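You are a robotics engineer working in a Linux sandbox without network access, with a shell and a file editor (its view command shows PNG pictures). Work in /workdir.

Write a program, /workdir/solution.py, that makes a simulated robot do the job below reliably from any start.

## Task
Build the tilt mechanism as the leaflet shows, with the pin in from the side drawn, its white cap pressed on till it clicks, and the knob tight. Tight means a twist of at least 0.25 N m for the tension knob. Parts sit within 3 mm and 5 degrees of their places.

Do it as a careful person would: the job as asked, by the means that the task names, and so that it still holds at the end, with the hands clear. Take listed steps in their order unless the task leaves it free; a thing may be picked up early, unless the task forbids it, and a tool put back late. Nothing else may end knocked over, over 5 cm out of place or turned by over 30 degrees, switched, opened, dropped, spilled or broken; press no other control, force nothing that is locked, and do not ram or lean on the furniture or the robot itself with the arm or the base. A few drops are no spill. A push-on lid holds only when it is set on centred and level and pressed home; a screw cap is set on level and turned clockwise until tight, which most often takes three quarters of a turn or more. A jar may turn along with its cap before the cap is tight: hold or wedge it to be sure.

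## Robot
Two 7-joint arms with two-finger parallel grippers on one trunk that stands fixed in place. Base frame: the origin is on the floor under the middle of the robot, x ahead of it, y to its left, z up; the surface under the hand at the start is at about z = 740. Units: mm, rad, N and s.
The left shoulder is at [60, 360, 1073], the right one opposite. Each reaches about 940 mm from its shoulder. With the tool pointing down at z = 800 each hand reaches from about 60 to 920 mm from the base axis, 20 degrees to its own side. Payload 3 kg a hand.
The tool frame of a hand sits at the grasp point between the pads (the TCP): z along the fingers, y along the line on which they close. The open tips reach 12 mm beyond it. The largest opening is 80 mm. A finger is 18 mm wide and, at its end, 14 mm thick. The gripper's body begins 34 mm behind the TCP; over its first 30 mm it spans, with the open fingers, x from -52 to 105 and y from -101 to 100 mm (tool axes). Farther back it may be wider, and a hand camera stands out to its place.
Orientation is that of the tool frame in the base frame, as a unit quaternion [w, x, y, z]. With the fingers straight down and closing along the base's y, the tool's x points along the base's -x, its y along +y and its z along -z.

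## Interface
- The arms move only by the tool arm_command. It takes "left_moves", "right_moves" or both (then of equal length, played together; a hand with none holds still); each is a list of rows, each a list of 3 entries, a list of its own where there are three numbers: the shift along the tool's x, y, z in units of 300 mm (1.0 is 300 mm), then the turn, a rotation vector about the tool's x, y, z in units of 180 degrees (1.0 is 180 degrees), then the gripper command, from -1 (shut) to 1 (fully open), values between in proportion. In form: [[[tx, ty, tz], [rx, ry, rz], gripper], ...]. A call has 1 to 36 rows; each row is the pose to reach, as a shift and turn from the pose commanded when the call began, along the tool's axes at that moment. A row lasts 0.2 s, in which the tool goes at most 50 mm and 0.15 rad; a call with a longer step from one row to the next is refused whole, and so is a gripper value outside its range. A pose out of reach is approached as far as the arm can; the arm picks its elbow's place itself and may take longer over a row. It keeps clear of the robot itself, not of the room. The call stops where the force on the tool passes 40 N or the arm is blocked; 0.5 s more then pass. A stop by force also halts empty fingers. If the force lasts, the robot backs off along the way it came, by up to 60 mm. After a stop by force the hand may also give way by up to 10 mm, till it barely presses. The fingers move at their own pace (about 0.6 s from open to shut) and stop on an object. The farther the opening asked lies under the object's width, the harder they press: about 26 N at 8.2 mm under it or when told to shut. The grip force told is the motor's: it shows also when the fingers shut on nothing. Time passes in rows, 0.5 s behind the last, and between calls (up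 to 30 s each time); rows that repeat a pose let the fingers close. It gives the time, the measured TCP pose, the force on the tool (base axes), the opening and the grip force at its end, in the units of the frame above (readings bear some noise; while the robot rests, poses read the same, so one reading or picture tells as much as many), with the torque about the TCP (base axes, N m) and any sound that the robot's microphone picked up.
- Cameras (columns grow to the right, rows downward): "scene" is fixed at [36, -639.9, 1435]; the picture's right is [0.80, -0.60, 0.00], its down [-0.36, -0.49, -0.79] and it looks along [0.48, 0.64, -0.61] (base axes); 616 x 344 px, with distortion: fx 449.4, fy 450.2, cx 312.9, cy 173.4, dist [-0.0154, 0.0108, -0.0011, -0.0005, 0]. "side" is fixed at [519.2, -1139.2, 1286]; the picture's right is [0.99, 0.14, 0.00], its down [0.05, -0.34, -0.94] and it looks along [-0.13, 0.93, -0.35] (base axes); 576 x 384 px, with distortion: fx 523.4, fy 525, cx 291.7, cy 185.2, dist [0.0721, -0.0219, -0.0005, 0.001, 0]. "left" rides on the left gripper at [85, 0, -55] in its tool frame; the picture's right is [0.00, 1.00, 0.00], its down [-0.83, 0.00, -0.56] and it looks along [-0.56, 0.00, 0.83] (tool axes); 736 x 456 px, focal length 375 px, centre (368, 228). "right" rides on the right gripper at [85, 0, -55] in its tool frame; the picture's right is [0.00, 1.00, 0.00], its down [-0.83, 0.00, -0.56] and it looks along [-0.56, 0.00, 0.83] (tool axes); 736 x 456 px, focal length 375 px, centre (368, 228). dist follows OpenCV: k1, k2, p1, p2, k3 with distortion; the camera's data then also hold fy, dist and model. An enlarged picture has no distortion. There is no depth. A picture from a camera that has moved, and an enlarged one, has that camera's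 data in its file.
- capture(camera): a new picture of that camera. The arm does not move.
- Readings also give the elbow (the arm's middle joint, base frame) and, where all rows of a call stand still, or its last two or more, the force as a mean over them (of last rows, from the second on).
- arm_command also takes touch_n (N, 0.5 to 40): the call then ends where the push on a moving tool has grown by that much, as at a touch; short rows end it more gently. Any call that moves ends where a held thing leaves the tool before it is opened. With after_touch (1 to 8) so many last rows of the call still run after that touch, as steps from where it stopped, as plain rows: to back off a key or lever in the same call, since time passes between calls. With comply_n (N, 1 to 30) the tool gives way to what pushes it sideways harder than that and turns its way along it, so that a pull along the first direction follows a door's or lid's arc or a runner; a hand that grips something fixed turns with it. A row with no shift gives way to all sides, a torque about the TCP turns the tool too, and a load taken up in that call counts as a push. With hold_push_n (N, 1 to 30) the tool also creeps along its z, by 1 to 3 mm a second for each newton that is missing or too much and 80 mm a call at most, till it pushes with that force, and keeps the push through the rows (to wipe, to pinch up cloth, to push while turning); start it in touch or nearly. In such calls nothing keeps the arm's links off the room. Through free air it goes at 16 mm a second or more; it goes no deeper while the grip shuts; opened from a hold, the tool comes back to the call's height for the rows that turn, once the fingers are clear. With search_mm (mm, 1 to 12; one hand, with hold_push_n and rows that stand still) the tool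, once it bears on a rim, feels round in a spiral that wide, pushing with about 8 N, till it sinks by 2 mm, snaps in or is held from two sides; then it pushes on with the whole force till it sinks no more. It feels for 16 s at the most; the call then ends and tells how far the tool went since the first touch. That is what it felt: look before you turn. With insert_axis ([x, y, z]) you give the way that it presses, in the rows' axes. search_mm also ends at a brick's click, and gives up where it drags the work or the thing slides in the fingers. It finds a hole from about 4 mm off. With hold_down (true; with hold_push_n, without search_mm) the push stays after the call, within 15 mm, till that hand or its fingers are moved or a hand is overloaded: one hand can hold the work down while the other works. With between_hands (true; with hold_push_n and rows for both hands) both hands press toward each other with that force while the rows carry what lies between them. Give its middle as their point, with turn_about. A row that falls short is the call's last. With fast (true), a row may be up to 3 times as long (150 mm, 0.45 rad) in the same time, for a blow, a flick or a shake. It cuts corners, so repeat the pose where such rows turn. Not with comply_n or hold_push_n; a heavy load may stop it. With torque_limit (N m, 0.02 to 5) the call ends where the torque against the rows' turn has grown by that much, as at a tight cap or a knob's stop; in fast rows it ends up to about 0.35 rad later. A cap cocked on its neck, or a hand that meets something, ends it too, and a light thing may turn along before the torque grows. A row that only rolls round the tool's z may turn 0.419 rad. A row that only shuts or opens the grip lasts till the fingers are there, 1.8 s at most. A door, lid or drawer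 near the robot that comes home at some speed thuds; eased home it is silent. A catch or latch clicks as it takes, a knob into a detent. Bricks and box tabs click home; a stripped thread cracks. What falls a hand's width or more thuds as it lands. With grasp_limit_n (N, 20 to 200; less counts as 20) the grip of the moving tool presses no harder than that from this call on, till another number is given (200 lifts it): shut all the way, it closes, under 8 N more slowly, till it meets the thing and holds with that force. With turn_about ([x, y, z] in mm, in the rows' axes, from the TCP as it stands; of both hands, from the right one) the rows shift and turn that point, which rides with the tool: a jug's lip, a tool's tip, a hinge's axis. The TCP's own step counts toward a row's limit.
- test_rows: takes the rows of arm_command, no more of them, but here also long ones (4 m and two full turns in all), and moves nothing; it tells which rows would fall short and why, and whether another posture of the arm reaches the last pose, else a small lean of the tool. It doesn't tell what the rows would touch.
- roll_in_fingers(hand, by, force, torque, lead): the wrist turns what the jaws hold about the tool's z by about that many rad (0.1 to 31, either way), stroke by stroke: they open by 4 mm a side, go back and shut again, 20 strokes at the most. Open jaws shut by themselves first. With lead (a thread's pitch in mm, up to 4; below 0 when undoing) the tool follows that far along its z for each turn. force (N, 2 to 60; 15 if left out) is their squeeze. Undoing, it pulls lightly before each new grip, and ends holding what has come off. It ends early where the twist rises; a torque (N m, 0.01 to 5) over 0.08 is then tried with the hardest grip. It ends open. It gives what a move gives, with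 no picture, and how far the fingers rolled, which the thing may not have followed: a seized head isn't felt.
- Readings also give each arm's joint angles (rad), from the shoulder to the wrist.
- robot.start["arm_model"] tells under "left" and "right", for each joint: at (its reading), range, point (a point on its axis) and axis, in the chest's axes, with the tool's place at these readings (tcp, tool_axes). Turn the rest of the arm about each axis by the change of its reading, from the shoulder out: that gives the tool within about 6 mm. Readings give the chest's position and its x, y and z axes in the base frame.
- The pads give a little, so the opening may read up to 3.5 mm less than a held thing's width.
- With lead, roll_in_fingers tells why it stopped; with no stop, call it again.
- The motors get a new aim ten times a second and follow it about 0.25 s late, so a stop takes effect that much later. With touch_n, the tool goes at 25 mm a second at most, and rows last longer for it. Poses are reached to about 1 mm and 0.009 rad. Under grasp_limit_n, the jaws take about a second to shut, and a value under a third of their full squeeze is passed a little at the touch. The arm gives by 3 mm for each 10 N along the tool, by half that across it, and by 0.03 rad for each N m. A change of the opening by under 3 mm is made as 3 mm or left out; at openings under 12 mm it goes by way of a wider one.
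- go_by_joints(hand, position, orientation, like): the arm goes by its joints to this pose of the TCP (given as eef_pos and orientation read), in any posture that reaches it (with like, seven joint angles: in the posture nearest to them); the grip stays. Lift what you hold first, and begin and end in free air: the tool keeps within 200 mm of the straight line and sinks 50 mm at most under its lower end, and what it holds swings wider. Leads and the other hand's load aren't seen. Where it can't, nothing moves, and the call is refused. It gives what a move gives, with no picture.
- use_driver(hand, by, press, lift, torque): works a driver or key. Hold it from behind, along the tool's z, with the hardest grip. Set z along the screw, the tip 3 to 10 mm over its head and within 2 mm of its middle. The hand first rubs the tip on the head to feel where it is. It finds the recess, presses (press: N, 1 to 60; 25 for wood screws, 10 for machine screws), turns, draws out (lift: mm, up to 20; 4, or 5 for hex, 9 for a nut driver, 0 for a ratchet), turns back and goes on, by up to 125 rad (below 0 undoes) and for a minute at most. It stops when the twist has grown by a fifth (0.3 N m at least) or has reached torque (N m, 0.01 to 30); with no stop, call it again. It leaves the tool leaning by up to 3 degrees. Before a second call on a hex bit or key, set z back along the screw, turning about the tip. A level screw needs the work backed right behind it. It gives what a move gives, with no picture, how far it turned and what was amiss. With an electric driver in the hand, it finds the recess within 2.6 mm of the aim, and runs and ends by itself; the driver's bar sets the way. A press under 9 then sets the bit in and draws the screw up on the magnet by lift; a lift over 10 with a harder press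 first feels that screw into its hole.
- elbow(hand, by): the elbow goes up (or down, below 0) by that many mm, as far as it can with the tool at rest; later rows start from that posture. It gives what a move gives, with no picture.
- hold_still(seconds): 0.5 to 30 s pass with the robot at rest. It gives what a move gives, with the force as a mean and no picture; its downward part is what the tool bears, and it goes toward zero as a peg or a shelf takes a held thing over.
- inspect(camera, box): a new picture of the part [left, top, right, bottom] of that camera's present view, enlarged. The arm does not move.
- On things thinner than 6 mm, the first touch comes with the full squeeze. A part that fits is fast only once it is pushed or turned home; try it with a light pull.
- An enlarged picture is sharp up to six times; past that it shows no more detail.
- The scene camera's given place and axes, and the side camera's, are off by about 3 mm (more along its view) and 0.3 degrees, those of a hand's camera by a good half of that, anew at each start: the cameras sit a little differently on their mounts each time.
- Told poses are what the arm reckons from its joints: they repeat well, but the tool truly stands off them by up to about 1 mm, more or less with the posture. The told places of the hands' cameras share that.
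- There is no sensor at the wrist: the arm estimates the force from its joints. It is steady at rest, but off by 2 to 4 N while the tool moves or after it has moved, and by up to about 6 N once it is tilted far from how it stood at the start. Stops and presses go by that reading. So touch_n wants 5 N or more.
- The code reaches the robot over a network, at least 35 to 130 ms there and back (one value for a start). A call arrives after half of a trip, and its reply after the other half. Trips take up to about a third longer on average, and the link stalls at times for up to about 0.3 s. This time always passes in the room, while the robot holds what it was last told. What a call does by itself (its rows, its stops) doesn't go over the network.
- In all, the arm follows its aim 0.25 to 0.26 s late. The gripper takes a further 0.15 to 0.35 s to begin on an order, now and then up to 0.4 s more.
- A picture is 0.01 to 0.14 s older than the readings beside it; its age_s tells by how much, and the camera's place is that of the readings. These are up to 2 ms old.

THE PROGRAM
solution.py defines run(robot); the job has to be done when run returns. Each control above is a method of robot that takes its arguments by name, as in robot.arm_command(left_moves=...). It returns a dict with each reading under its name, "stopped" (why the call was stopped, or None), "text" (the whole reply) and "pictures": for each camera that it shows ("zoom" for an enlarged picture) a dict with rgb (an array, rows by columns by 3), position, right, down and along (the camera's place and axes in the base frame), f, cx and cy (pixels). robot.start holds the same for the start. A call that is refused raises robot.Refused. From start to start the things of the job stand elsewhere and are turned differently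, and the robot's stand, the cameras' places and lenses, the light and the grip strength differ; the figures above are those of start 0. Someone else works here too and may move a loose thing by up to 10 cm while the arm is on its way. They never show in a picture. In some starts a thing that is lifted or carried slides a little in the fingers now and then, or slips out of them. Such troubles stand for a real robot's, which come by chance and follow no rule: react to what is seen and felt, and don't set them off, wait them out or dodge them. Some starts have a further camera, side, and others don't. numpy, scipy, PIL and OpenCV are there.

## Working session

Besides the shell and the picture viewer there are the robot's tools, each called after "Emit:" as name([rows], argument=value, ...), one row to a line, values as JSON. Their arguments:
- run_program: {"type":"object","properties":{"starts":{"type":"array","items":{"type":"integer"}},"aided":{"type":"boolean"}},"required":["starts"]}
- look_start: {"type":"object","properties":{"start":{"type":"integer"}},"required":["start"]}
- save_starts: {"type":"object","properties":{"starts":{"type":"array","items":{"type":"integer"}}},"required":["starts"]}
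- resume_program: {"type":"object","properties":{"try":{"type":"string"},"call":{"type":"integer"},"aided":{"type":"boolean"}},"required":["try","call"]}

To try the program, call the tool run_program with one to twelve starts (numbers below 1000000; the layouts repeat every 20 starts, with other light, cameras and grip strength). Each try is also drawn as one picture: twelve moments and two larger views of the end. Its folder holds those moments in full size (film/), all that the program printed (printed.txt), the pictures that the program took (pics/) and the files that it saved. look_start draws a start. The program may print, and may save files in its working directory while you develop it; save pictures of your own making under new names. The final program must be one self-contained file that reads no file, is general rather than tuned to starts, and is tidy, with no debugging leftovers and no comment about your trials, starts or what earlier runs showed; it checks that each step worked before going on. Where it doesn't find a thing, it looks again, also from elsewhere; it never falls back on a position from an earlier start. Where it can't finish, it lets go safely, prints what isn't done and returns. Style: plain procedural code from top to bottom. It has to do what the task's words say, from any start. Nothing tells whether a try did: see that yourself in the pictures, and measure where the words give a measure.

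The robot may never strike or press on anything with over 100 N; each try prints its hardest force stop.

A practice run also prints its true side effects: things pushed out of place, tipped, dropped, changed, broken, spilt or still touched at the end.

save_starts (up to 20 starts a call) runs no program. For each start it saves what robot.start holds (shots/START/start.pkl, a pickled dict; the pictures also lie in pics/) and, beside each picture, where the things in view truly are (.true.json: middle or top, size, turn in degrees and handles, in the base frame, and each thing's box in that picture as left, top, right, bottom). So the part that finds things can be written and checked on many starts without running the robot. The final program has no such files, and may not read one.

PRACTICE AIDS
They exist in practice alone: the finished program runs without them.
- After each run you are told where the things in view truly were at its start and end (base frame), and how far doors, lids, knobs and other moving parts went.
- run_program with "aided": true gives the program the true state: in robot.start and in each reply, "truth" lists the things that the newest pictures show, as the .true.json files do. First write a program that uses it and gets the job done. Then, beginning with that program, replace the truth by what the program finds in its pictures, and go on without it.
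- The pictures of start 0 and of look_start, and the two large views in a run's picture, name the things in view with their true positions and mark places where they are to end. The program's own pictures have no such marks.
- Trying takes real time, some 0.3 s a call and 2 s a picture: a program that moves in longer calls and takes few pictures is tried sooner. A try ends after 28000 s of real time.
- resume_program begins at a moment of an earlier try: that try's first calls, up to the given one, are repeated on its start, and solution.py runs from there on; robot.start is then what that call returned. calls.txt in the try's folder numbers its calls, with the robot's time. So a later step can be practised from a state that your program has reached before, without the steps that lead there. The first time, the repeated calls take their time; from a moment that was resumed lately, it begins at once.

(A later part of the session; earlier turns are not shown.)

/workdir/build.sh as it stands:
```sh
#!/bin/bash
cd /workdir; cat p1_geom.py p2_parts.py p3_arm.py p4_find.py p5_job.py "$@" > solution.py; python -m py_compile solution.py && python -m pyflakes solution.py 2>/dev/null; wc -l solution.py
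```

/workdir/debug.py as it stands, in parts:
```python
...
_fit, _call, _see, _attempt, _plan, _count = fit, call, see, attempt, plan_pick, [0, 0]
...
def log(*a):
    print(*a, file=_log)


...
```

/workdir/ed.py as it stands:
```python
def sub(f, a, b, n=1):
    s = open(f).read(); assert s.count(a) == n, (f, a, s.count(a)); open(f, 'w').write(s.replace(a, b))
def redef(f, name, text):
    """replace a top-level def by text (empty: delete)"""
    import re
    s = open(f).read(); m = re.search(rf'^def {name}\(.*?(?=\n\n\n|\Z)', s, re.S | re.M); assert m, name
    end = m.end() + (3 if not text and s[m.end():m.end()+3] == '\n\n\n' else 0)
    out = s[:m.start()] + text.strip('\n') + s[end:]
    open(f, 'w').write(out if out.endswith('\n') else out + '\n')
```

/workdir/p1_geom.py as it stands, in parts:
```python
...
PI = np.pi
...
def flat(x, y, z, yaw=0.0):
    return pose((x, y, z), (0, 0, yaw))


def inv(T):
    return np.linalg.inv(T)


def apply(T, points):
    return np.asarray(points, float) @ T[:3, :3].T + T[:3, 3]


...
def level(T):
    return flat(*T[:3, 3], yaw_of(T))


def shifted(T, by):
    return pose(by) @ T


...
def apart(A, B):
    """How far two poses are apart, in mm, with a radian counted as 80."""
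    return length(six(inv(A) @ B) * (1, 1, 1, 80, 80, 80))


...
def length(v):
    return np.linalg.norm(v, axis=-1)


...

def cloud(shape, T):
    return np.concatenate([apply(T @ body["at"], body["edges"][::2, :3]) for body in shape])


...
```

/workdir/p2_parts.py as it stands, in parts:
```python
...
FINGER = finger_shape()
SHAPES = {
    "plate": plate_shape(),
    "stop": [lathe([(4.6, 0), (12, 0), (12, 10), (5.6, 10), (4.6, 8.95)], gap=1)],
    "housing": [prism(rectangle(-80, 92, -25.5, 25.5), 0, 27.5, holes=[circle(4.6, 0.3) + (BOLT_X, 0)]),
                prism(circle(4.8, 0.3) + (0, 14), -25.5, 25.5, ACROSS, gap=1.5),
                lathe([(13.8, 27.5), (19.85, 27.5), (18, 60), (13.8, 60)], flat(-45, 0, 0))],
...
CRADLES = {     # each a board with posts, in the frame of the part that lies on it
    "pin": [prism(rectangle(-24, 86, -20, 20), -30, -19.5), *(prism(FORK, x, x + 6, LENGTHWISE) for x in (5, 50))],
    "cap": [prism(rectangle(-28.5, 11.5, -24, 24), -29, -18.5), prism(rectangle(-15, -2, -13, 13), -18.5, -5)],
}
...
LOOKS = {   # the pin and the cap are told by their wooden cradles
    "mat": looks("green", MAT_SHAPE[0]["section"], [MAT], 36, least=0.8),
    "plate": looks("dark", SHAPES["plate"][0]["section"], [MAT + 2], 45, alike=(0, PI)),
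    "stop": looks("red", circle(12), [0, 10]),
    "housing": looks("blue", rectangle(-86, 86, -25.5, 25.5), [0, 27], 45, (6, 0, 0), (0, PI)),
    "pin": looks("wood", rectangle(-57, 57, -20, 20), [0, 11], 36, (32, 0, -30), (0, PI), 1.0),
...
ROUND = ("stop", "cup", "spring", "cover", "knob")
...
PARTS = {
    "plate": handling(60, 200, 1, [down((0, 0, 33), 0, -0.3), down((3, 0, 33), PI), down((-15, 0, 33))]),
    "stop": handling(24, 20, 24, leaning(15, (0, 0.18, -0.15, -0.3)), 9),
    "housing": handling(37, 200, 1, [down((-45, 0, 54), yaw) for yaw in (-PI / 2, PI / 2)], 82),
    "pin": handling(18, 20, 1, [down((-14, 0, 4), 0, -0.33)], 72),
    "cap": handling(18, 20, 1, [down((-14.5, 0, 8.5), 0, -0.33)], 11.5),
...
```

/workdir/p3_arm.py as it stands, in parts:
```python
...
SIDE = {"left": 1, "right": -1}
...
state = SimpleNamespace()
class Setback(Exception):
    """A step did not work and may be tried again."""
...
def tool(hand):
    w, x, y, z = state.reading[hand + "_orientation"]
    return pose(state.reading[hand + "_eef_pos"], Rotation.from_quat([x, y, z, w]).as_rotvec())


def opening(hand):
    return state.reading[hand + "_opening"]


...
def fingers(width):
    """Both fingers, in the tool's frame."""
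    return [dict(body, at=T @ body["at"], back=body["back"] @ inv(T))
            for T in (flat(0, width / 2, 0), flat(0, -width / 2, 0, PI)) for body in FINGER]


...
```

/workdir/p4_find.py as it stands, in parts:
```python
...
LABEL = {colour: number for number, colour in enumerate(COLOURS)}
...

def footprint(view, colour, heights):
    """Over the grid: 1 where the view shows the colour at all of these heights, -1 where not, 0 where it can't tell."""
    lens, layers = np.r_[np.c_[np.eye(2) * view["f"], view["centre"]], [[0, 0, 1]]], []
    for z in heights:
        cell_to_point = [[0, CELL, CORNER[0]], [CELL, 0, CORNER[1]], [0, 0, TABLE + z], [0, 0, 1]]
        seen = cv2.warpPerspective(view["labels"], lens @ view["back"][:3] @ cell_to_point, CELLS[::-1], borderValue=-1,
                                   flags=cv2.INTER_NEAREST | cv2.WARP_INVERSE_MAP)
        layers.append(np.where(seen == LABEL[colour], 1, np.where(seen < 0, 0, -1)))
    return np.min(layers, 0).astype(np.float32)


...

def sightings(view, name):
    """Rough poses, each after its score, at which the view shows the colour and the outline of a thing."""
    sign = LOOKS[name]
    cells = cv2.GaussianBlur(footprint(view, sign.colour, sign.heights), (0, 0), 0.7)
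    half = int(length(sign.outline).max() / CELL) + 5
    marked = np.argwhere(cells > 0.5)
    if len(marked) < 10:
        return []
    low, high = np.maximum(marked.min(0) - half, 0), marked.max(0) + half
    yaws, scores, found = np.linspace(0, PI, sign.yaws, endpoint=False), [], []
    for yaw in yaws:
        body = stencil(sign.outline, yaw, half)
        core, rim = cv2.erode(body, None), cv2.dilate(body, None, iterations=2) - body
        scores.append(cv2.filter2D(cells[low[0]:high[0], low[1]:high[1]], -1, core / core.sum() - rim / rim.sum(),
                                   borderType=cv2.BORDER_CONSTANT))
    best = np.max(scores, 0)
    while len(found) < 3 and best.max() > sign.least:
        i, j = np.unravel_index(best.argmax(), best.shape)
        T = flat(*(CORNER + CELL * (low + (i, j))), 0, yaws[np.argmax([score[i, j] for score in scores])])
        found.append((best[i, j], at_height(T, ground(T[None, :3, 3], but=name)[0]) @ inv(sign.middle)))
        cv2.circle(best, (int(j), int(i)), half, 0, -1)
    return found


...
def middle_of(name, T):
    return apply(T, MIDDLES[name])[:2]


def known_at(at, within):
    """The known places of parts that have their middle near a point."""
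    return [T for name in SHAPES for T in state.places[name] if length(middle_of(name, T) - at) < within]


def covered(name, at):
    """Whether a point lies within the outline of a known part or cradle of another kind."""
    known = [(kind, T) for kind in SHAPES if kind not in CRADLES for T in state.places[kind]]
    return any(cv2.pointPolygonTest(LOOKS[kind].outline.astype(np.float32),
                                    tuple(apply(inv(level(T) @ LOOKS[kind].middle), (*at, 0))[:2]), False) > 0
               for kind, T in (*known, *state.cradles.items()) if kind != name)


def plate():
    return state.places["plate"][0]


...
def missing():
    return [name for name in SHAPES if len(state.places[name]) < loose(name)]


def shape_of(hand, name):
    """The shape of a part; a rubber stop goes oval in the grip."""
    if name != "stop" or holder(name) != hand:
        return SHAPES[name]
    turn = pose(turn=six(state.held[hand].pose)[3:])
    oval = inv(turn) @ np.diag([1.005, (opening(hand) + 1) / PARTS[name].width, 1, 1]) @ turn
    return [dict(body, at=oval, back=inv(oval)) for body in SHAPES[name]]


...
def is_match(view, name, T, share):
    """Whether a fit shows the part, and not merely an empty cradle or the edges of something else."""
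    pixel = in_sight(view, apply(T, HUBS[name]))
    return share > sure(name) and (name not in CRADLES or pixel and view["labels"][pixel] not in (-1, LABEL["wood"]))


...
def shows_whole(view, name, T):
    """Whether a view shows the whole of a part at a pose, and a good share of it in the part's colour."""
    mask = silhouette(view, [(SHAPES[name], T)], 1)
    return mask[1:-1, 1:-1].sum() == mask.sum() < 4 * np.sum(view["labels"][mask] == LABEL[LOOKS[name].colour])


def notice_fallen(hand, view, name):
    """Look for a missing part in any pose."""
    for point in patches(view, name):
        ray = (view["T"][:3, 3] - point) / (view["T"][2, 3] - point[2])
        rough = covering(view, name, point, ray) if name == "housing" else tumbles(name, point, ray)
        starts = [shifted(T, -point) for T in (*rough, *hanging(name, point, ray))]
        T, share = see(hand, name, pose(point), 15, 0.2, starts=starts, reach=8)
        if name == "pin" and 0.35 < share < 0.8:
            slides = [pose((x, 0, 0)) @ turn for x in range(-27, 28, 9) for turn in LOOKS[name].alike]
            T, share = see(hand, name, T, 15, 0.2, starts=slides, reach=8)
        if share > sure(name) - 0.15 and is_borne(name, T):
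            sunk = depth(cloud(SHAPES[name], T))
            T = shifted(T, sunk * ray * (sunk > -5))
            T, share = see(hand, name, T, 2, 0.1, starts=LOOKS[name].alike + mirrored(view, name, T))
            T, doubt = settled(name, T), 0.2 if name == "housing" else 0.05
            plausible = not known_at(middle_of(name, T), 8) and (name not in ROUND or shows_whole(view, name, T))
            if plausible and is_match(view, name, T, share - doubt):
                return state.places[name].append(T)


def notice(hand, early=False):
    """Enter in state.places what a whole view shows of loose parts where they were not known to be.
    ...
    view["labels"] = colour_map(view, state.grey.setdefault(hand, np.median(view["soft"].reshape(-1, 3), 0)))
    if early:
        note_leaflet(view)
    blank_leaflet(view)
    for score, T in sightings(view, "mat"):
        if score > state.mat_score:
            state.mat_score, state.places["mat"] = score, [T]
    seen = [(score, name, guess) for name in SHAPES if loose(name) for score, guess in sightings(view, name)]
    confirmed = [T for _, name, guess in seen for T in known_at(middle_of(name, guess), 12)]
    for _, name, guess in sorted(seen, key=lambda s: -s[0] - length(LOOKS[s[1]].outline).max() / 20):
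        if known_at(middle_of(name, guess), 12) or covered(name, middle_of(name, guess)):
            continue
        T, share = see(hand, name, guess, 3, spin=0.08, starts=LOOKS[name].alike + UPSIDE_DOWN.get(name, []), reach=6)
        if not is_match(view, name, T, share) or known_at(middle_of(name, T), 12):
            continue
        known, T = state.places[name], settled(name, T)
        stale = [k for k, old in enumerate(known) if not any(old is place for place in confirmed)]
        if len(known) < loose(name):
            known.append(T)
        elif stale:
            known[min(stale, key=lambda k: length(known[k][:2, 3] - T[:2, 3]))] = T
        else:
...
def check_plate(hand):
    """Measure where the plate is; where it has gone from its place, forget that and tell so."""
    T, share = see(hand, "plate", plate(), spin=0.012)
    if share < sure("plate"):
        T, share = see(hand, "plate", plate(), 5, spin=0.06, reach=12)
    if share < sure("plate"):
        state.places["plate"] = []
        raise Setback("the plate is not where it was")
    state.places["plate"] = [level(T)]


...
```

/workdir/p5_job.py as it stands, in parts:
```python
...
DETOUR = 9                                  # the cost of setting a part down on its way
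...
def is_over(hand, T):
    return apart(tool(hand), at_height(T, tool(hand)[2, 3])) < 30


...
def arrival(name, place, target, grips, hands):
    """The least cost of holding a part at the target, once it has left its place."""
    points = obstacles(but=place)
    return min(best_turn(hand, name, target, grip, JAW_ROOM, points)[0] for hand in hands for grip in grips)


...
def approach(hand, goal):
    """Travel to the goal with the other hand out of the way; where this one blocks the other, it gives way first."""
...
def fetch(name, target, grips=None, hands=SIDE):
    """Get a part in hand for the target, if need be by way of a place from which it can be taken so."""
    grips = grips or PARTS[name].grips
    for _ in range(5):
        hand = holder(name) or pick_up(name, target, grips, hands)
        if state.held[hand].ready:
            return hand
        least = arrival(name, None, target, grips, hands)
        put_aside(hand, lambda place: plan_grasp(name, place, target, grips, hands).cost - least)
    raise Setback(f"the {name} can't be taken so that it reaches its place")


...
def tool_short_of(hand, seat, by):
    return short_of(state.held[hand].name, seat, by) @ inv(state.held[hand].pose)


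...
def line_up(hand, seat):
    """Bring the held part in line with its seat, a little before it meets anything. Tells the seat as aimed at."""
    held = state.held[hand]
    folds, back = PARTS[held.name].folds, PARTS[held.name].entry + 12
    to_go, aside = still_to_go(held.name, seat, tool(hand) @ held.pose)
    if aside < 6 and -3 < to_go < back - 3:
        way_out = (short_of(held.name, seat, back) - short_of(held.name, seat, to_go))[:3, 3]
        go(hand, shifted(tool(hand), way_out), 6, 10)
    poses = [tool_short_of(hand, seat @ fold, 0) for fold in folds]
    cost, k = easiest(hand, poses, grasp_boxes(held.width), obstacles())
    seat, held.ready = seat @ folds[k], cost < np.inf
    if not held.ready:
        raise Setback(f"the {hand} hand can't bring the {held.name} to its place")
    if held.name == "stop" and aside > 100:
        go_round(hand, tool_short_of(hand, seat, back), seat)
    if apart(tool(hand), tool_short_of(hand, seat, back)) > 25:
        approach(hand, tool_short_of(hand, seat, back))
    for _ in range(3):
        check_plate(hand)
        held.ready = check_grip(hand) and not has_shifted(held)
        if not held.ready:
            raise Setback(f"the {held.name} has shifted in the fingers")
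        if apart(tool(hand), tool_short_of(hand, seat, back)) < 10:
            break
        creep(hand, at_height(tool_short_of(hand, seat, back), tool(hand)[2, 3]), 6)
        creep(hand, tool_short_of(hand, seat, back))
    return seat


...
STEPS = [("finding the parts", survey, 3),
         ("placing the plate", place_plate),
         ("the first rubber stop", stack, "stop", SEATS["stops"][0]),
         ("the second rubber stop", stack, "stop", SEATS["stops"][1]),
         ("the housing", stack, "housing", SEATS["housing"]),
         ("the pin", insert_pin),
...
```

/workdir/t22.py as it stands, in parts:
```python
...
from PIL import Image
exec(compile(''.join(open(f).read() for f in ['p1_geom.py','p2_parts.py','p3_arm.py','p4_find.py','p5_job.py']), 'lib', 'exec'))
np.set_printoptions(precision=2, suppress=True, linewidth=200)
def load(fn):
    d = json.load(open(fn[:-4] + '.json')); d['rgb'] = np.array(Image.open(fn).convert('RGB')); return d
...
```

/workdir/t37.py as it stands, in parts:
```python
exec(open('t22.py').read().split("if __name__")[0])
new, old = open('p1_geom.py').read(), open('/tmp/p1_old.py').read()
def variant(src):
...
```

```bash
cd /workdir && cat > e_tmp.py <<'E'
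from ed import *
F='p4_find.py'
redef(F,'known_at','''def known_at(name, T, within):
    """The known places of parts that have their middle near this one's; the plate counts apart, as it bears others."""
    return [place for kind in SHAPES if (kind == "plate") == (name == "plate") for place in state.places[kind]
            if length(middle_of(kind, place) - middle_of(name, T)) < within]
''')
redef(F,'covered','''def covered(name, T):
    """Whether the middle of a part, other than the plate, lies within the outline of a known thing of another kind."""
    known, at = [(kind, place) for kind in SHAPES if kind not in CRADLES for place in state.places[kind]], middle_of(name, T)
    return any(cv2.pointPolygonTest(LOOKS[kind].outline.astype(np.float32),
                                    tuple(apply(inv(level(place) @ LOOKS[kind].middle), (*at, 0))[:2]), False) > 0
               for kind, place in (*known, *state.cradles.items()) if name not in (kind, "plate"))
''')
sub(F,'''    known, at = [(kind, place) for kind in SHAPES if kind not in CRADLES for place in state.places[kind]], middle_of(name, T)
''','''    known = [(kind, place) for kind in SHAPES if kind not in CRADLES for place in state.places[kind]]
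    at = middle_of(name, T)
''')
sub(F,'not known_at(middle_of(name, T), 8)','not known_at(name, T, 8)')
sub(F,'for T in known_at(middle_of(name, guess), 12)]','for T in known_at(name, guess, 12)]')
sub(F,'if known_at(middle_of(name, guess), 12) or covered(name, middle_of(name, guess)):','if known_at(name, guess, 12) or covered(name, guess):')
sub(F,'or known_at(middle_of(name, T), 12):','or known_at(name, T, 12):')
sub(F,'''def footprint(view, colour, heights):
    """Over the grid: 1 where the view shows the colour at all of these heights, -1 where not, 0 where it can't tell."""
''','''def footprint(view, colour, heights, under=()):
    """Over the grid: 1 where the view shows the colour at all of these heights, -1 where not, and 0 where it can't tell
    or shows a colour that the thing may lie under."""
''')
sub(F,'''        layers.append(np.where(seen == LABEL[colour], 1, np.where(seen < 0, 0, -1)))''',
'''        layers.append(np.where(seen == LABEL[colour], 1, np.isin(seen, [-1, *map(LABEL.get, under)]) - 1))''')
sub(F,'''    """Rough poses, each after its score, at which the view shows the colour and the outline of a thing."""
    sign = LOOKS[name]
    cells = cv2.GaussianBlur(footprint(view, sign.colour, sign.heights), (0, 0), 0.7)
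''','''    """Rough poses, each after its score, at which the view shows the colour and the outline of a thing.
    A plate that is looked for may be half hidden by other parts."""
    sign = LOOKS[name]
    under, least = (("red", "blue", "gold"), 0.7) if name == "plate" and name in missing() else ((), sign.least)
    cells = cv2.GaussianBlur(footprint(view, sign.colour, sign.heights, under), (0, 0), 0.7)
''')
sub(F,'best.max() > sign.least:','best.max() > least:')
sub(F,'''    """The shape of a part; a rubber stop goes oval in the grip."""
''','''    """The shape of a part. A plate that is looked for has all that is built on it; a stop goes oval in the grip."""
    if name == "plate" and name in missing():
        return [body for kind, seat in [(name, np.eye(4)), *state.built] for body in placed(SHAPES[kind], seat)]
''')
sub(F,'''    oval = inv(turn) @ np.diag([1.005, (opening(hand) + 1) / PARTS[name].width, 1, 1]) @ turn
    return [dict(body, at=oval, back=inv(oval)) for body in SHAPES[name]]
''','''    return placed(SHAPES[name], inv(turn) @ np.diag([1.005, (opening(hand) + 1) / PARTS[name].width, 1, 1]) @ turn)
''')
sub(F,'''    """Measure where the plate is; where it has gone from its place, forget that and tell so."""''',
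'''    """Measure where the plate is; where it has gone from its place, look for it and tell so."""''')
sub(F,'''        state.places["plate"] = []
        raise Setback("the plate is not where it was")''','''        state.places["plate"] = []
        notice(hand)
        raise Setback("the plate is not where it was")''')
sub('p3_arm.py','''    return [dict(body, at=T @ body["at"], back=body["back"] @ inv(T))
            for T in (flat(0, width / 2, 0), flat(0, -width / 2, 0, PI)) for body in FINGER]
''','''    return placed(FINGER, flat(0, width / 2, 0)) + placed(FINGER, flat(0, -width / 2, 0, PI))
''')
sub('p1_geom.py','''def cloud(shape, T):''','''def placed(shape, T):
    return [dict(body, at=T @ body["at"], back=body["back"] @ inv(T)) for body in shape]


def cloud(shape, T):''')
E
python e_tmp.py && rm e_tmp.py && awk 'length>120' p?_*.py; grep -n "known_at\|covered(" p?_*.py | cut -c1-130; cat mkresume.sh resume.py; ls runs/047_start440/state*
```

```text
p4_find.py:141:def known_at(name, T, within):
p4_find.py:147:def covered(name, T):
p4_find.py:340:            plausible = not known_at(name, T, 8) and (name not in ROUND or shows_whole(view, name, T))
p4_find.py:357:    confirmed = [T for _, name, guess in seen for T in known_at(name, guess, 12)]
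p4_find.py:359:        if known_at(name, guess, 12) or covered(name, guess):
p4_find.py:362:        if not is_match(view, name, T, share) or known_at(name, T, 12):
#!/bin/bash
# usage: mkresume.sh RUNDIR CALL FIRST_STEP [LAST_STEP]  -> builds a solution.py for resume_program
cd /workdir
cat > resume.py <<F


def begin(robot):
    import pickle
    vars(state).update(pickle.load(open("/workdir/runs/$1/state_$2.pkl", "rb")), robot=robot)
    state.reading = {**state.reading, **robot.start}
    _count[1] = $2
    STEPS[:] = STEPS[$3:${4:-None}]
F
./build.sh debug.py resume.py


def begin(robot):
    import pickle
    vars(state).update(pickle.load(open("/workdir/runs/040_start355/state_432.pkl", "rb")), robot=robot)
    state.reading = {**state.reading, **robot.start}
    _count[1] = 432
    STEPS[:] = STEPS[8:9]
runs/047_start440/state_1026.pkl
runs/047_start440/state_121.pkl
runs/047_start440/state_2.pkl
runs/047_start440/state_47.pkl
runs/047_start440/state_67.pkl
runs/047_start440/state_90.pkl
```

```bash
cd /workdir && cat > e_tmp.py <<'E'
from ed import *
F='p4_find.py'
sub(F,'''def sightings(view, name):
    """Rough poses, each after its score, at which the view shows the colour and the outline of a thing.
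    A plate that is looked for may be half hidden by other parts."""
''','''def is_laden(name):
    """Whether this is the plate, looked for while other parts stand on it and hide much of it."""
    return name == "plate" and state.built and not state.places["plate"]


def sightings(view, name):
    """Rough poses, each after its score, at which the view shows the colour and the outline of a thing."""
''')
sub(F,'0.7) if name == "plate" and name in missing() else','0.7) if is_laden(name) else')
sub(F,'''A plate that is looked for has all that is built on it; a stop goes oval in the grip."""
    if name == "plate" and name in missing():''','''A laden plate has all that is built on it, and a rubber stop goes oval in the grip."""
    if is_laden(name):''')
E
python e_tmp.py && rm e_tmp.py && awk 'length>120' p?_*.py
cat >> inject.py <<'E'


_moved = {int(w[6:].split(",")[0]): [float(v) for v in w.split(",")[1:]] for w in _lines[0].split() if w.startswith("moved=")}
_attempt5 = attempt


def attempt(what, step, *a):
    k = next((i for i, s in enumerate(STEPS) if s[0] == what), None)
    if k in _moved:
        log("##### PRETEND MOVED", _moved[k])
        state.places["plate"] = [shifted(plate(), (*_moved[k], 0))]
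    return _attempt5(what, step, *a)
E
cat > resume.py <<'F'


def begin(robot):
    import pickle
    vars(state).update(pickle.load(open("/workdir/runs/047_start440/state_1026.pkl", "rb")), robot=robot)
    state.reading = {**state.reading, **robot.start}
    state.places["housing"] = []
    state.aim = {hand: tool(hand) for hand in SIDE}
    state.jaws.update(left=80.0, right=80.0)
    state.slipped["housing"] = "left", flat(470, 60, 855, -0.3)
    _count[1] = 201
    STEPS[:] = STEPS[4:6]
F
./build.sh debug.py resume.py; sed -n 212,216p runs/047_start440/log.txt | cut -c1-150
```

```text
1890 solution.py
      [199 t=247] l 2 [458.9 105.3 908.3] yaw -74 F [-0.8 -0.2 -1.2] Mz 0.01 o 24.2 g 0.0 q [ 0.48  0.05  0.09 -0.73] Ey 308 {'grasp_limit_n': 200} 
      [200 t=249] l 2 [458.9 105.3 908.4] yaw -74 F [-0.8 -0.3 -1.2] Mz 0.02 o 80.0 g 0.0 q [ 0.48  0.05  0.09 -0.73] Ey 308 {'grasp_limit_n': 200} 
      [201 t=250] r 2 [ 539.4 -340.4 1050.6] yaw 0 F [ 1.4  1.4 -0.6] Mz -0.1 o 80.0 g 0.0 q [ 0.56 -0.2  -0.5   0.13] Ey -389 {'grasp_limit_n': 200} 
      [202 t=251] r 2 [ 539.4 -340.4 1050.6] yaw 0 F [ 1.5  1.5 -0.5] Mz -0.09 o 80.0 g 0.0 q [ 0.56 -0.2  -0.5   0.13] Ey -389 {'grasp_limit_n': 200}
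      [203 t=252] l 4 [ 459.5  105.6 1059.5] yaw -74 F [ 0.3  0.5 -2.2] Mz -0.18 o 80.0 g 0.1 q [ 0.47 -0.21  0.09 -0.75] Ey 347  
```

Emit:
resume_program(try="047_start440", call=201)

```text
start 440: the program ran to its end; ended at 367 s after 96 calls; force stops 0; side effects: none; picture: runs/048_start440/film.png
truly, at the start (base frame, mm): seat plate middle [492.0, 1.0, 791.0], turned -99.0 degrees; rubber stop middle [307.0, -68.0, 745.0], turned 96.0 degrees; rubber stop middle [265.0, 106.0, 745.0], turned 160.0 degrees; rocker housing middle [405.0, 204.0, 770.0], turned 107.0 degrees; pivot pin middle [444.0, 352.0, 770.0], turned 0.0 degrees; spring cup middle [405.0, -213.0, 745.0], turned 73.0 degrees; tilt spring middle [482.0, -213.0, 760.0], turned 103.0 degrees; spring cover middle [559.0, -184.0, 753.0], turned -147.0 degrees; pin cap middle [357.0, -140.0, 769.0], turned 180.0 degrees; tension knob middle [453.0, -303.0, 754.0], turned 151.0 degrees; leaflet middle [733.0, 52.0, 873.0], turned -90.0 degrees; folding rule middle [845.0, 460.0, 757.0], turned -80.0 degrees
truly, at the end (base frame, mm): seat plate middle [526.0, 37.0, 791.0], turned -91.0 degrees; rubber stop middle [606.0, 36.0, 752.0], turned 20.0 degrees; rubber stop middle [460.0, 38.0, 752.0], turned 143.0 degrees; rocker housing middle [532.0, 37.0, 787.0], turned -91.0 degrees; pivot pin middle [526.0, 38.0, 770.0], turned -1.0 degrees; spring cup middle [405.0, -213.0, 745.0], turned 73.0 degrees; tilt spring middle [482.0, -213.0, 760.0], turned 103.0 degrees; spring cover middle [559.0, -184.0, 753.0], turned -147.0 degrees; pin cap middle [357.0, -140.0, 769.0], turned 180.0 degrees; tension knob middle [453.0, -303.0, 754.0], turned 151.0 degrees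; masking tape middle [825.0, -390.0, 752.0], turned -90.0 degrees; folding rule middle [845.0, 460.0, 757.0], turned -80.0 degrees
The tilt mechanism is built.
```

```bash
cd /workdir && ./build.sh debug.py inject.py stress.py && cat > inject.txt <<'E'
moved=3,50,30 moved=5,-40,50 moved=7,60,-40 moved=9,-70,20 noturn
moved=4,-40,-60 moved=6,30,60 moved=8,-50,-50 moved=10,40,70 noturn
moved=2,-60,-30 moved=5,50,-60 moved=6,-60,-30 moved=7,-20,90 moved=10,-80,-30 noturn
moved=4,30,20 housing*2*1*0.6 stop=6
moved=4,-50,40 housing*2*0.9*0.5 stop=6
moved=5,20,-15 moved=6,15,15 moved=7,-18,10 moved=8,20,-12 moved=9,10,22 moved=10,-15,-15
E
```

```text
1989 solution.py
```

Emit:
run_program(starts=[444,446,449,451,453,455], aided=true)

```text
start 444: the program ran to its end; ended at 320 s after 270 calls; force stops 1, the hardest at 40 N; side effects: none; picture: runs/049_start444/film.png
truly, at the start (base frame, mm): seat plate middle [545.0, 152.0, 791.0], turned -54.0 degrees; rubber stop middle [552.0, 304.0, 745.0], turned 141.0 degrees; rubber stop middle [467.0, 323.0, 745.0], turned -180.0 degrees; rocker housing middle [724.0, 412.0, 770.0], turned -38.0 degrees; pivot pin middle [595.0, 452.0, 770.0], turned 0.0 degrees; spring cup middle [699.0, -73.0, 745.0], turned -109.0 degrees; tilt spring middle [595.0, -104.0, 760.0], turned 123.0 degrees; spring cover middle [723.0, -178.0, 753.0], turned 172.0 degrees; pin cap middle [507.0, -40.0, 769.0], turned 180.0 degrees; tension knob middle [548.0, -256.0, 754.0], turned -159.0 degrees
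truly, at the end (base frame, mm): seat plate middle [585.0, 106.0, 791.0], turned -90.0 degrees; rubber stop middle [518.0, 107.0, 752.0], turned 98.0 degrees; rubber stop middle [663.0, 107.0, 752.0], turned -138.0 degrees; rocker housing middle [590.0, 107.0, 787.0], turned -90.0 degrees; pivot pin middle [584.0, 107.0, 770.0], turned 0.0 degrees; spring cup middle [699.0, -73.0, 745.0], turned -109.0 degrees; tilt spring middle [595.0, -104.0, 760.0], turned 123.0 degrees; spring cover middle [723.0, -178.0, 753.0], turned 172.0 degrees; pin cap middle [507.0, -40.0, 769.0], turned 180.0 degrees; tension knob middle [548.0, -256.0, 754.0], turned -159.0 degrees
INJECT moved=4,30,20 housing*2*1*0.6 stop=6
the housing: the left hand was stopped: stopped in row 4 (left hand): the force on the tool passed its limit at 40 N (the readings are from after the stop); the commanded pose is now the measured one
The tilt mechanism is built.

start 446: the program ran to its end; ended at 334 s after 275 calls; force stops 0; side effects: none; picture: runs/049_start446/film.png
truly, at the start (base frame, mm): seat plate middle [421.0, -87.0, 791.0], turned -122.0 degrees; rubber stop middle [531.0, 292.0, 745.0], turned -7.0 degrees; rubber stop middle [372.0, 166.0, 745.0], turned -29.0 degrees; rocker housing middle [495.0, 132.0, 770.0], turned -105.0 degrees; pivot pin middle [445.0, 252.0, 770.0], turned 0.0 degrees; spring cup middle [509.0, -306.0, 745.0], turned -158.0 degrees; tilt spring middle [310.0, -278.0, 760.0], turned 174.0 degrees; spring cover middle [602.0, -219.0, 753.0], turned -93.0 degrees; pin cap middle [357.0, -240.0, 769.0], turned 180.0 degrees; tension knob middle [497.0, -385.0, 754.0], turned -140.0 degrees; leaflet middle [782.0, -44.0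, 873.0], turned -102.0 degrees; folding rule middle [845.0, 360.0, 757.0], turned -80.0 degrees
truly, at the end (base frame, mm): seat plate middle [492.0, -61.0, 791.0], turned -90.0 degrees; rubber stop middle [427.0, -61.0, 752.0], turned -54.0 degrees; rubber stop middle [571.0, -61.0, 752.0], turned -179.0 degrees; rocker housing middle [499.0, -60.0, 787.0], turned -90.0 degrees; pivot pin middle [492.0, -60.0, 770.0], turned 0.0 degrees; spring cup middle [509.0, -306.0, 745.0], turned -158.0 degrees; tilt spring middle [310.0, -278.0, 760.0], turned 174.0 degrees; spring cover middle [602.0, -219.0, 753.0], turned -93.0 degrees; pin cap middle [357.0, -240.0, 769.0], turned 180.0 degrees; tension knob middle [497.0, -385.0, 754.0], turned -140.0 degrees; masking tape middle [825.0, -490.0, 752.0], turned -90.0 degrees; folding rule middle [845.0, 360.0, 757.0], turned -80.0 degrees
INJECT moved=4,-50,40 housing*2*0.9*0.5 stop=6
the first rubber stop: the stop is not under the hand
The tilt mechanism is built.

start 449: the program ran to its end; ended at 506 s after 386 calls; force stops 0; side effects: none; picture: runs/049_start449/film.png
truly, at the start (base frame, mm): seat plate middle [592.0, 93.0, 791.0], turned 30.0 degrees; rubber stop middle [471.0, 365.0, 745.0], turned -12.0 degrees; rubber stop middle [417.0, 161.0, 745.0], turned 127.0 degrees; rocker housing middle [591.0, 300.0, 770.0], turned -90.0 degrees; pivot pin middle [544.0, 402.0, 770.0], turned 0.0 degrees; spring cup middle [669.0, -88.0, 745.0], turned 128.0 degrees; tilt spring middle [524.0, -196.0, 760.0], turned 26.0 degrees; spring cover middle [409.0, -13.0, 753.0], turned -124.0 degrees; pin cap middle [457.0, -90.0, 769.0], turned 180.0 degrees; tension knob middle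 [638.0, -225.0, 754.0], turned 118.0 degrees; leaflet middle [871.0, -21.0, 873.0], turned -83.0 degrees
truly, at the end (base frame, mm): seat plate middle [587.0, 92.0, 791.0], turned -91.0 degrees; rubber stop middle [520.0, 93.0, 752.0], turned 77.0 degrees; rubber stop middle [666.0, 89.0, 752.0], turned -179.0 degrees; rocker housing middle [593.0, 91.0, 787.0], turned -92.0 degrees; pivot pin middle [587.0, 93.0, 770.0], turned -1.0 degrees; spring cup middle [637.0, 90.0, 790.0], turned 127.0 degrees; tilt spring middle [637.0, 90.0, 808.0], turned 12.0 degrees; spring cover middle [637.0, 90.0, 817.0], turned -125.0 degrees; pin cap middle [585.0, 52.0, 770.0], turned 179.0 degrees; tension knob middle [637.0, 91.0, 850.0], turned 148.0 degrees; leaflet middle [871.0, -21.0, 873.0], turned -83.0 degrees
INJECT moved=4,-40,-60 moved=6,30,60 moved=8,-50,-50 moved=10,40,70 noturn
the housing: the plate is not where it was
the spring: the plate is not where it was
the knob: the plate is not where it was

start 451: the program ran to its end; ended at 629 s after 459 calls; force stops 4, the hardest at 40 N; side effects: none; picture: runs/049_start451/film.png
truly, at the start (base frame, mm): seat plate middle [470.0, 71.0, 791.0], turned 173.0 degrees; rubber stop middle [392.0, 242.0, 745.0], turned -30.0 degrees; rubber stop middle [580.0, 250.0, 745.0], turned 60.0 degrees; rocker housing middle [521.0, 332.0, 770.0], turned 179.0 degrees; pivot pin middle [444.0, 352.0, 770.0], turned 0.0 degrees; spring cup middle [491.0, -358.0, 745.0], turned -104.0 degrees; tilt spring middle [663.0, -323.0, 760.0], turned -157.0 degrees; spring cover middle [330.0, -59.0, 753.0], turned 133.0 degrees; pin cap middle [357.0, -140.0, 769.0], turned 180.0 degrees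; tension knob middle [485.0, -206.0, 754.0], turned -140.0 degrees; leaflet middle [739.0, 57.0, 873.0], turned -88.0 degrees; masking tape middle [825.0, -390.0, 752.0], turned -90.0 degrees
truly, at the end (base frame, mm): seat plate middle [501.0, 37.0, 791.0], turned -97.0 degrees; rubber stop middle [436.0, 45.0, 752.0], turned -52.0 degrees; rubber stop middle [580.0, 27.0, 752.0], turned 68.0 degrees; rocker housing middle [507.0, 37.0, 787.0], turned -97.0 degrees; pivot pin middle [501.0, 39.0, 770.0], turned -7.0 degrees; spring cup middle [551.0, 31.0, 790.0], turned -54.0 degrees; tilt spring middle [550.0, 30.0, 808.0], turned -150.0 degrees; spring cover middle [551.0, 31.0, 817.0], turned 126.0 degrees; pin cap middle [496.0, -2.0, 770.0], turned 173.0 degrees; tension knob middle [551.0, 31.0, 850.0], turned -157.0 degrees; leaflet middle [739.0, 57.0, 873.0], turned -88.0 degrees; folding rule middle [845.0, 460.0, 757.0], turned -80.0 degrees
INJECT moved=2,-60,-30 moved=5,50,-60 moved=6,-60,-30 moved=7,-20,90 moved=10,-80,-30 noturn
the first rubber stop: the left hand was stopped: stopped in row 2 (left hand): the force on the tool passed its limit at 40 N (the readings are from after the stop); the commanded pose is now the measured one
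the first rubber stop: the left hand was stopped: stopped in row 3 (left hand): the force on the tool passed its limit at 40 N (the readings are from after the stop); the commanded pose is now the measured one
the first rubber stop: the left hand was stopped: stopped in row 3 (left hand): the force on the tool passed its limit at 40 N (the readings are from after the stop); the commanded pose is now the measured one
the first rubber stop: the plate is not where it was
the pin: the plate is not where it was
the cap: the plate is not where it was
the cup: the right hand was stopped on its way: stopped in row 6 (right hand): the force on the tool passed its limit at 40 N (the readings are from after the stop); the commanded pose is now the measured one
the cup: the plate is not where it was
the cup: the cup has shifted in the fingers
the knob: the plate is not where it was

start 453: the program ran to its end; ended at 427 s after 334 calls; force stops 0; side effects: none; picture: runs/049_start453/film.png
truly, at the start (base frame, mm): seat plate middle [582.0, -54.0, 791.0], turned -174.0 degrees; rubber stop middle [448.0, 98.0, 745.0], turned 24.0 degrees; rubber stop middle [620.0, 154.0, 745.0], turned 34.0 degrees; rocker housing middle [710.0, 261.0, 770.0], turned -64.0 degrees; pivot pin middle [595.0, 302.0, 770.0], turned 0.0 degrees; spring cup middle [680.0, -368.0, 745.0], turned 69.0 degrees; tilt spring middle [559.0, -275.0, 760.0], turned -160.0 degrees; spring cover middle [476.0, -309.0, 753.0], turned 140.0 degrees; pin cap middle [507.0, -190.0, 769.0], turned 180.0 degrees; tension knob middle [710.0, -269.0, 754.0], turned 119.0 degrees
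truly, at the end (base frame, mm): seat plate middle [640.0, -8.0, 791.0], turned -90.0 degrees; rubber stop middle [719.0, -9.0, 752.0], turned 116.0 degrees; rubber stop middle [574.0, -7.0, 752.0], turned 20.0 degrees; rocker housing middle [646.0, -9.0, 787.0], turned -90.0 degrees; pivot pin middle [640.0, -7.0, 770.0], turned 0.0 degrees; spring cup middle [689.0, -9.0, 790.0], turned 99.0 degrees; tilt spring middle [690.0, -9.0, 808.0], turned -159.0 degrees; spring cover middle [690.0, -8.0, 817.0], turned 171.0 degrees; pin cap middle [640.0, -48.0, 770.0], turned 180.0 degrees; tension knob middle [690.0, -9.0, 850.0], turned 149.0 degrees; leaflet middle [954.0, -6.0, 873.0], turned -87.0 degrees
INJECT moved=3,50,30 moved=5,-40,50 moved=7,60,-40 moved=9,-70,20 noturn
the pin: the plate is not where it was
the cup: the plate is not where it was
the cover: the plate is not where it was

start 455: the program ran to its end; ended at 372 s after 347 calls; force stops 0; side effects: none; picture: runs/049_start455/film.png
truly, at the start (base frame, mm): seat plate middle [609.0, -100.0, 790.0], turned -89.0 degrees; rubber stop middle [481.0, 329.0, 745.0], turned 54.0 degrees; rubber stop middle [711.0, 336.0, 745.0], turned -24.0 degrees; rocker housing middle [433.0, 207.0, 770.0], turned -24.0 degrees; pivot pin middle [545.0, 352.0, 770.0], turned 0.0 degrees; spring cup middle [428.0, -301.0, 745.0], turned 161.0 degrees; tilt spring middle [396.0, -156.0, 760.0], turned -42.0 degrees; spring cover middle [680.0, -251.0, 753.0], turned 26.0 degrees; pin cap middle [457.0, -140.0, 769.0], turned 180.0 degrees; tension knob middle [506.0, -296.0, 754.0], turned 176.0 degrees; leaflet middle [875.0, 73.0, 873.0], turned -103.0 degrees
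truly, at the end (base frame, mm): seat plate middle [592.0, 39.0, 791.0], turned -90.0 degrees; rubber stop middle [671.0, 39.0, 752.0], turned 10.0 degrees; rubber stop middle [526.0, 39.0, 752.0], turned 92.0 degrees; rocker housing middle [599.0, 39.0, 787.0], turned -90.0 degrees; pivot pin middle [545.0, 351.0, 770.0], turned 0.0 degrees; spring cup middle [428.0, -301.0, 745.0], turned 161.0 degrees; tilt spring middle [396.0, -156.0, 760.0], turned -42.0 degrees; spring cover middle [680.0, -251.0, 753.0], turned 26.0 degrees; pin cap middle [457.0, -140.0, 769.0], turned 180.0 degrees; tension knob middle [506.0, -296.0, 754.0], turned 176.0 degrees
INJECT moved=5,20,-15 moved=6,15,15 moved=7,-18,10 moved=8,20,-12 moved=9,10,22 moved=10,-15,-15
the first rubber stop: the fingers met something beside the stop
the pin: the plate is not where it was
the pin: the left hand can't bring the pin to its place
solution.py:1435: RuntimeWarning: invalid value encountered in scalar subtract
  put_aside(hand, lambda place: plan_grasp(name, place, target, grips, hands).cost - least)
the pin: neither hand can take the pin
the pin: neither hand can take the pin
the pin: neither hand can take the pin
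the pin: neither hand can take the pin
the pin: neither hand can take the pin
the pin: neither hand can take the pin
the pin: neither hand can take the pin
the pin: neither hand can take the pin
the pin: neither hand can take the pin
the pin: neither hand can take the pin
Not done: the pin, the cap, the cup, the spring, the cover, the knob
```

```bash
cd /workdir && sed -n '/PRETEND/,$p' runs/049_start455/log.txt | grep -v "^      \[" | head -16 | cut -c1-190; echo; sed -n '/PRETEND/,$p' runs/049_start451/log.txt | head -48 | grep -v "grasp_limit" | cut -c1-150 | tail -28
```

```text
##### PRETEND MOVED [20.0, -15.0]
===== the pin after call 153
  plan pin left ready cost 3.51 [545.95 383.61 769.23] up [-0.  0.  1.] gap 20.0 w 18 [-7  0  0] tilt -0.33 last None
   see 050 l pin 0.81 0.81/308 0.35/303  at [546.11 381.25 769.23] yaw -90.1 moved [ 2.35  0.17 -0.01 -0.    0.02 -0.05]   head 0.81/162
  plan pin left ready cost 1.96 [546.11 381.25 769.23] up [-0.  0.  1.] gap 20.0 w 18 [-7  0  0] tilt -0.33 last None
   see 051 l pin 0.80   at [545.81 381.6  770.52] yaw -90.1 moved [-0.34 -0.31  1.29  0.   -0.01  0.  ]   head 0.84/161
   see 052 l plate 0.26   at [615.06  25.44 746.62] yaw 0.1 moved [ 0.67  0.14  3.08 -0.04 -0.05  0.24]  
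   see 053 l plate 0.26   at [619.27  34.88 744.91] yaw 0.0 moved [ 4.85  9.59  1.38 -0.04  0.38  0.2 ]  
   see 054 l plate 0.71 0.71/60 0.60/63 0.50/76  at [615.74 253.49 754.42] yaw 82.9 moved [ 0.49 82.84 14.42  3.05  0.54 82.91]  
   see 055 l plate 0.78 0.78/53 0.46/27  at [615.46 254.42 754.45] yaw 82.8 moved [ 0.89  0.39 -0.01 -0.45 -0.01 -0.07]  
!!!!! SETBACK the plate is not where it was
!!!!! SETBACK the left hand can't bring the pin to its place
   see 056 l pin 0.69   at [547.05 383.25 796.99] yaw -90.4 moved [-1.84  1.22  1.11  0.    0.28 -0.4 ]  
!!!!! SETBACK neither hand can take the pin
   see 057 l pin 0.41 0.48/319 0.33/306  at [546.61 387.92 782.85] yaw -90.0 moved [  67.92   -0.61   -5.5     0.18   -0.   -179.98]   head 0.26/134
   see 058 l knob 0.22 0.22/325 0.21/374 0.19/377 up [-0.  0. -1.] at [662.32  86.17 773.  ] yaw -41.0 moved [ -0.68  -1.83  30.   168.57 -63.1   -0.07]  

      [62 t=68] l 5 [580.7 250.6 784.1] yaw -30 F [-0.7  0.   2.1] Mz 0.13 o 37.8 g 0.0 q [ 0.1   0.53  0.11 -0.17] Ey 328 {'touch_n': 12} 
   see 022 l stop 0.94   at [580.7  251.4  740.51] yaw 0.0 moved [ 0.    0.67 -0.33 -0.02 -0.02 -0.  ]  
      [64 t=70] l 3 [580.  251.9 755.7] yaw -30 F [ 0.5 -0.1  1.3] Mz 0.1 o 37.8 g 0.1 q [ 0.11  0.59  0.1  -0.16] Ey 326 {'touch_n': 8} 
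      [67 t=74] l 1 [579.7 251.9 775.1] yaw -30 F [-1.   0.6  1.9] Mz 0.0 o 21.8 g 18.6 q [ 0.1   0.55  0.11 -0.17] Ey 327  
      [68 t=76] l 8 [522.2  94.5 813.9] yaw -15 F [ 0.  -0.5  0.6] Mz -0.02 o 21.8 g 18.4 q [0.33 0.47 0.18 0.28] Ey 277  
      [69 t=77] l 1 [522.6  94.5 836.5] yaw -15 F [-0.3  0.5  0.2] Mz -0.06 o 21.8 g 18.2 q [0.32 0.41 0.19 0.28] Ey 282  
      [70 t=79] l 5 [508.3   9.8 831.2] yaw -15 F [ 0.4 -0.6  1.6] Mz -0.1 o 21.8 g 19.3 q [0.43 0.51 0.22 0.43] Ey 250  
      [71 t=80] l 2 [506.8   9.7 807.5] yaw -15 F [-1.5 -1.   0.6] Mz 0.02 o 21.8 g 18.2 q [0.44 0.56 0.21 0.43] Ey 244  stops so far: 1, the hardest 
!!!!! SETBACK the left hand was stopped: stopped in row 2 (left hand): the force on the tool passed its limit at 40 N (the readings are from after the
      [72 t=81] l 2 [506.6  10.1 861.3] yaw -15 F [-0.7 -0.1  0.5] Mz 0.04 o 21.8 g 18.9 q [0.42 0.45 0.23 0.42] Ey 257  stops so far: 1, the hardest 
      [75 t=85] l 4 [507.    9.9 855.2] yaw -15 F [ 0.9 -0.8  1.4] Mz 0.08 o 21.8 g 18.6 q [0.42 0.46 0.23 0.42] Ey 255  stops so far: 1, the hardest 
      [76 t=86] l 3 [506.9   9.9 807.6] yaw -15 F [-1.  -1.2  3.6] Mz 0.09 o 21.8 g 18.8 q [0.44 0.56 0.21 0.43] Ey 244  stops so far: 2, the hardest 
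!!!!! SETBACK the left hand was stopped: stopped in row 3 (left hand): the force on the tool passed its limit at 40 N (the readings are from after the
      [77 t=88] l 2 [507.    9.7 860. ] yaw -15 F [ 0.4 -0.3  1.1] Mz -0.16 o 21.8 g 18.6 q [0.42 0.45 0.23 0.42] Ey 256  stops so far: 2, the hardest
      [80 t=92] l 4 [506.8   9.8 855.2] yaw -15 F [-2.2 -1.1  1. ] Mz 0.0 o 21.8 g 18.6 q [0.43 0.46 0.23 0.42] Ey 255  stops so far: 2, the hardest a
      [81 t=93] l 3 [507.4  10.  807.8] yaw -15 F [ 0.7 -0.4  1.6] Mz -0.07 o 21.8 g 18.3 q [0.43 0.56 0.22 0.43] Ey 245  stops so far: 3, the hardest
!!!!! SETBACK the left hand was stopped: stopped in row 3 (left hand): the force on the tool passed its limit at 40 N (the readings are from after the
   see 023 l plate 0.18   at [428.7   10.04 742.69] yaw -0.9 moved [-0.37  0.42 -0.24 -0.08 -0.17 -0.86]  
   see 024 l plate 0.19   at [436.79  14.16 742.25] yaw -2.5 moved [ 7.71  4.55 -0.69 -0.   -0.01 -2.51]  
   see 025 l plate 0.22 0.22/822 0.21/866 0.21/830  at [478.37  10.46 739.46] yaw -150.8 moved [ -25.31   10.05   -0.54   -0.91    3.48 -150.77]  
   see 026 l plate 0.32 0.32/573 0.31/618 0.29/638  at [468.86  41.47 743.06] yaw 179.8 moved [ -5.    -1.25   3.06   0.07  -3.21 179.79]  
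!!!!! SETBACK the plate is not where it was
      [91 t=106] l 14 [527.9 270.8 882.3] yaw -5 F [-0.8 -0.9  0.7] Mz 0.01 o 21.8 g 17.6 q [0.1  0.14 0.08 0.11] Ey 340  stops so far: 3, the hardest
      [92 t=108] l 8 [ 539.6  419.6 1050.5] yaw 0 F [-0.6 -0.2  0.6] Mz 0.06 o 21.8 g 18.9 q [-0.05 -0.17 -0.07 -0.11] Ey 367  stops so far: 3, the ha
      [93 t=109] l 1 [ 539.   419.5 1060.2] yaw 0 F [0.1 1.  0.7] Mz 0.11 o 21.8 g 18.8 q [-0.05 -0.18 -0.07 -0.11] Ey 367  stops so far: 3, the harde
      [93 t=109] r 1 [ 539.  -339.9 1060.5] yaw 0 F [0.5 0.2 0.5] Mz -0.06 o 80.1 g 0.0 q [ 0.59 -0.22 -0.53  0.14] Ey -394  stops so far: 3, the hard
      [94 t=112] l 7 [ 619.8  191.5 1061.5] yaw -0 F [-0.1 -1.7  1.6] Mz -0.17 o 21.8 g 18.8 q [0.15 0.37 0.13 0.27] Ey 321  stops so far: 3, the hard
      [94 t=112] r 7 [ 619.7 -189.5 1059.4] yaw 0 F [-0.6  0.1  0.8] Mz -0.07 o 80.1 g 0.0 q [ 0.6   0.41 -0.42  0.15] Ey -278  stops so far: 3, the h
```

```bash
cd /workdir && cat > e_tmp.py <<'E'
from ed import *
sub('p4_find.py','''            plausible = not known_at(name, T, 8) and (name not in ROUND or shows_whole(view, name, T))
            if plausible and is_match(view, name, T, share - doubt):''','''            plausible = name in ("housing", *CRADLES) or shows_whole(view, name, T)
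            if plausible and not known_at(name, T, 8) and is_match(view, name, T, share - doubt):''')
sub('p5_job.py','''    if apart(tool(hand), tool_short_of(hand, seat, back)) > 25:
        approach(''','''    if apart(tool(hand), tool_short_of(hand, seat, back)) > 25:
        if is_over(hand, tool_short_of(hand, seat, back)):
            check_plate(hand)
        approach(''')
sub('p5_job.py','''        least = arrival(name, None, target, grips, hands)
''','''        least = min(arrival(name, None, target, grips, hands), 2 * DETOUR)
''')
E
python e_tmp.py && rm e_tmp.py && awk 'length>120' p?_*.py; ./build.sh debug.py inject.py stress.py && cat > inject.txt <<'E'
moved=5,20,-15 moved=6,15,15 moved=7,-18,10 moved=8,20,-12 moved=9,10,22 moved=10,-15,-15 noturn
moved=5,20,-15 moved=6,-25,15 moved=7,28,10 moved=8,-20,-22 moved=9,10,-32 moved=10,25,-15 noturn
moved=2,-60,-30 moved=3,-40,30 moved=4,40,-50 moved=5,-30,-30 stop=7
moved=2,-50,20 moved=3,60,-30 moved=4,-20,70 moved=5,30,30 stop=7
plate*2 moved=4,30,-20 housing*2*1*0.6 stop=5
plate*2 moved=4,-40,0 housing*2*0.9*0.5 stop=5
E
```

```text
1991 solution.py
```

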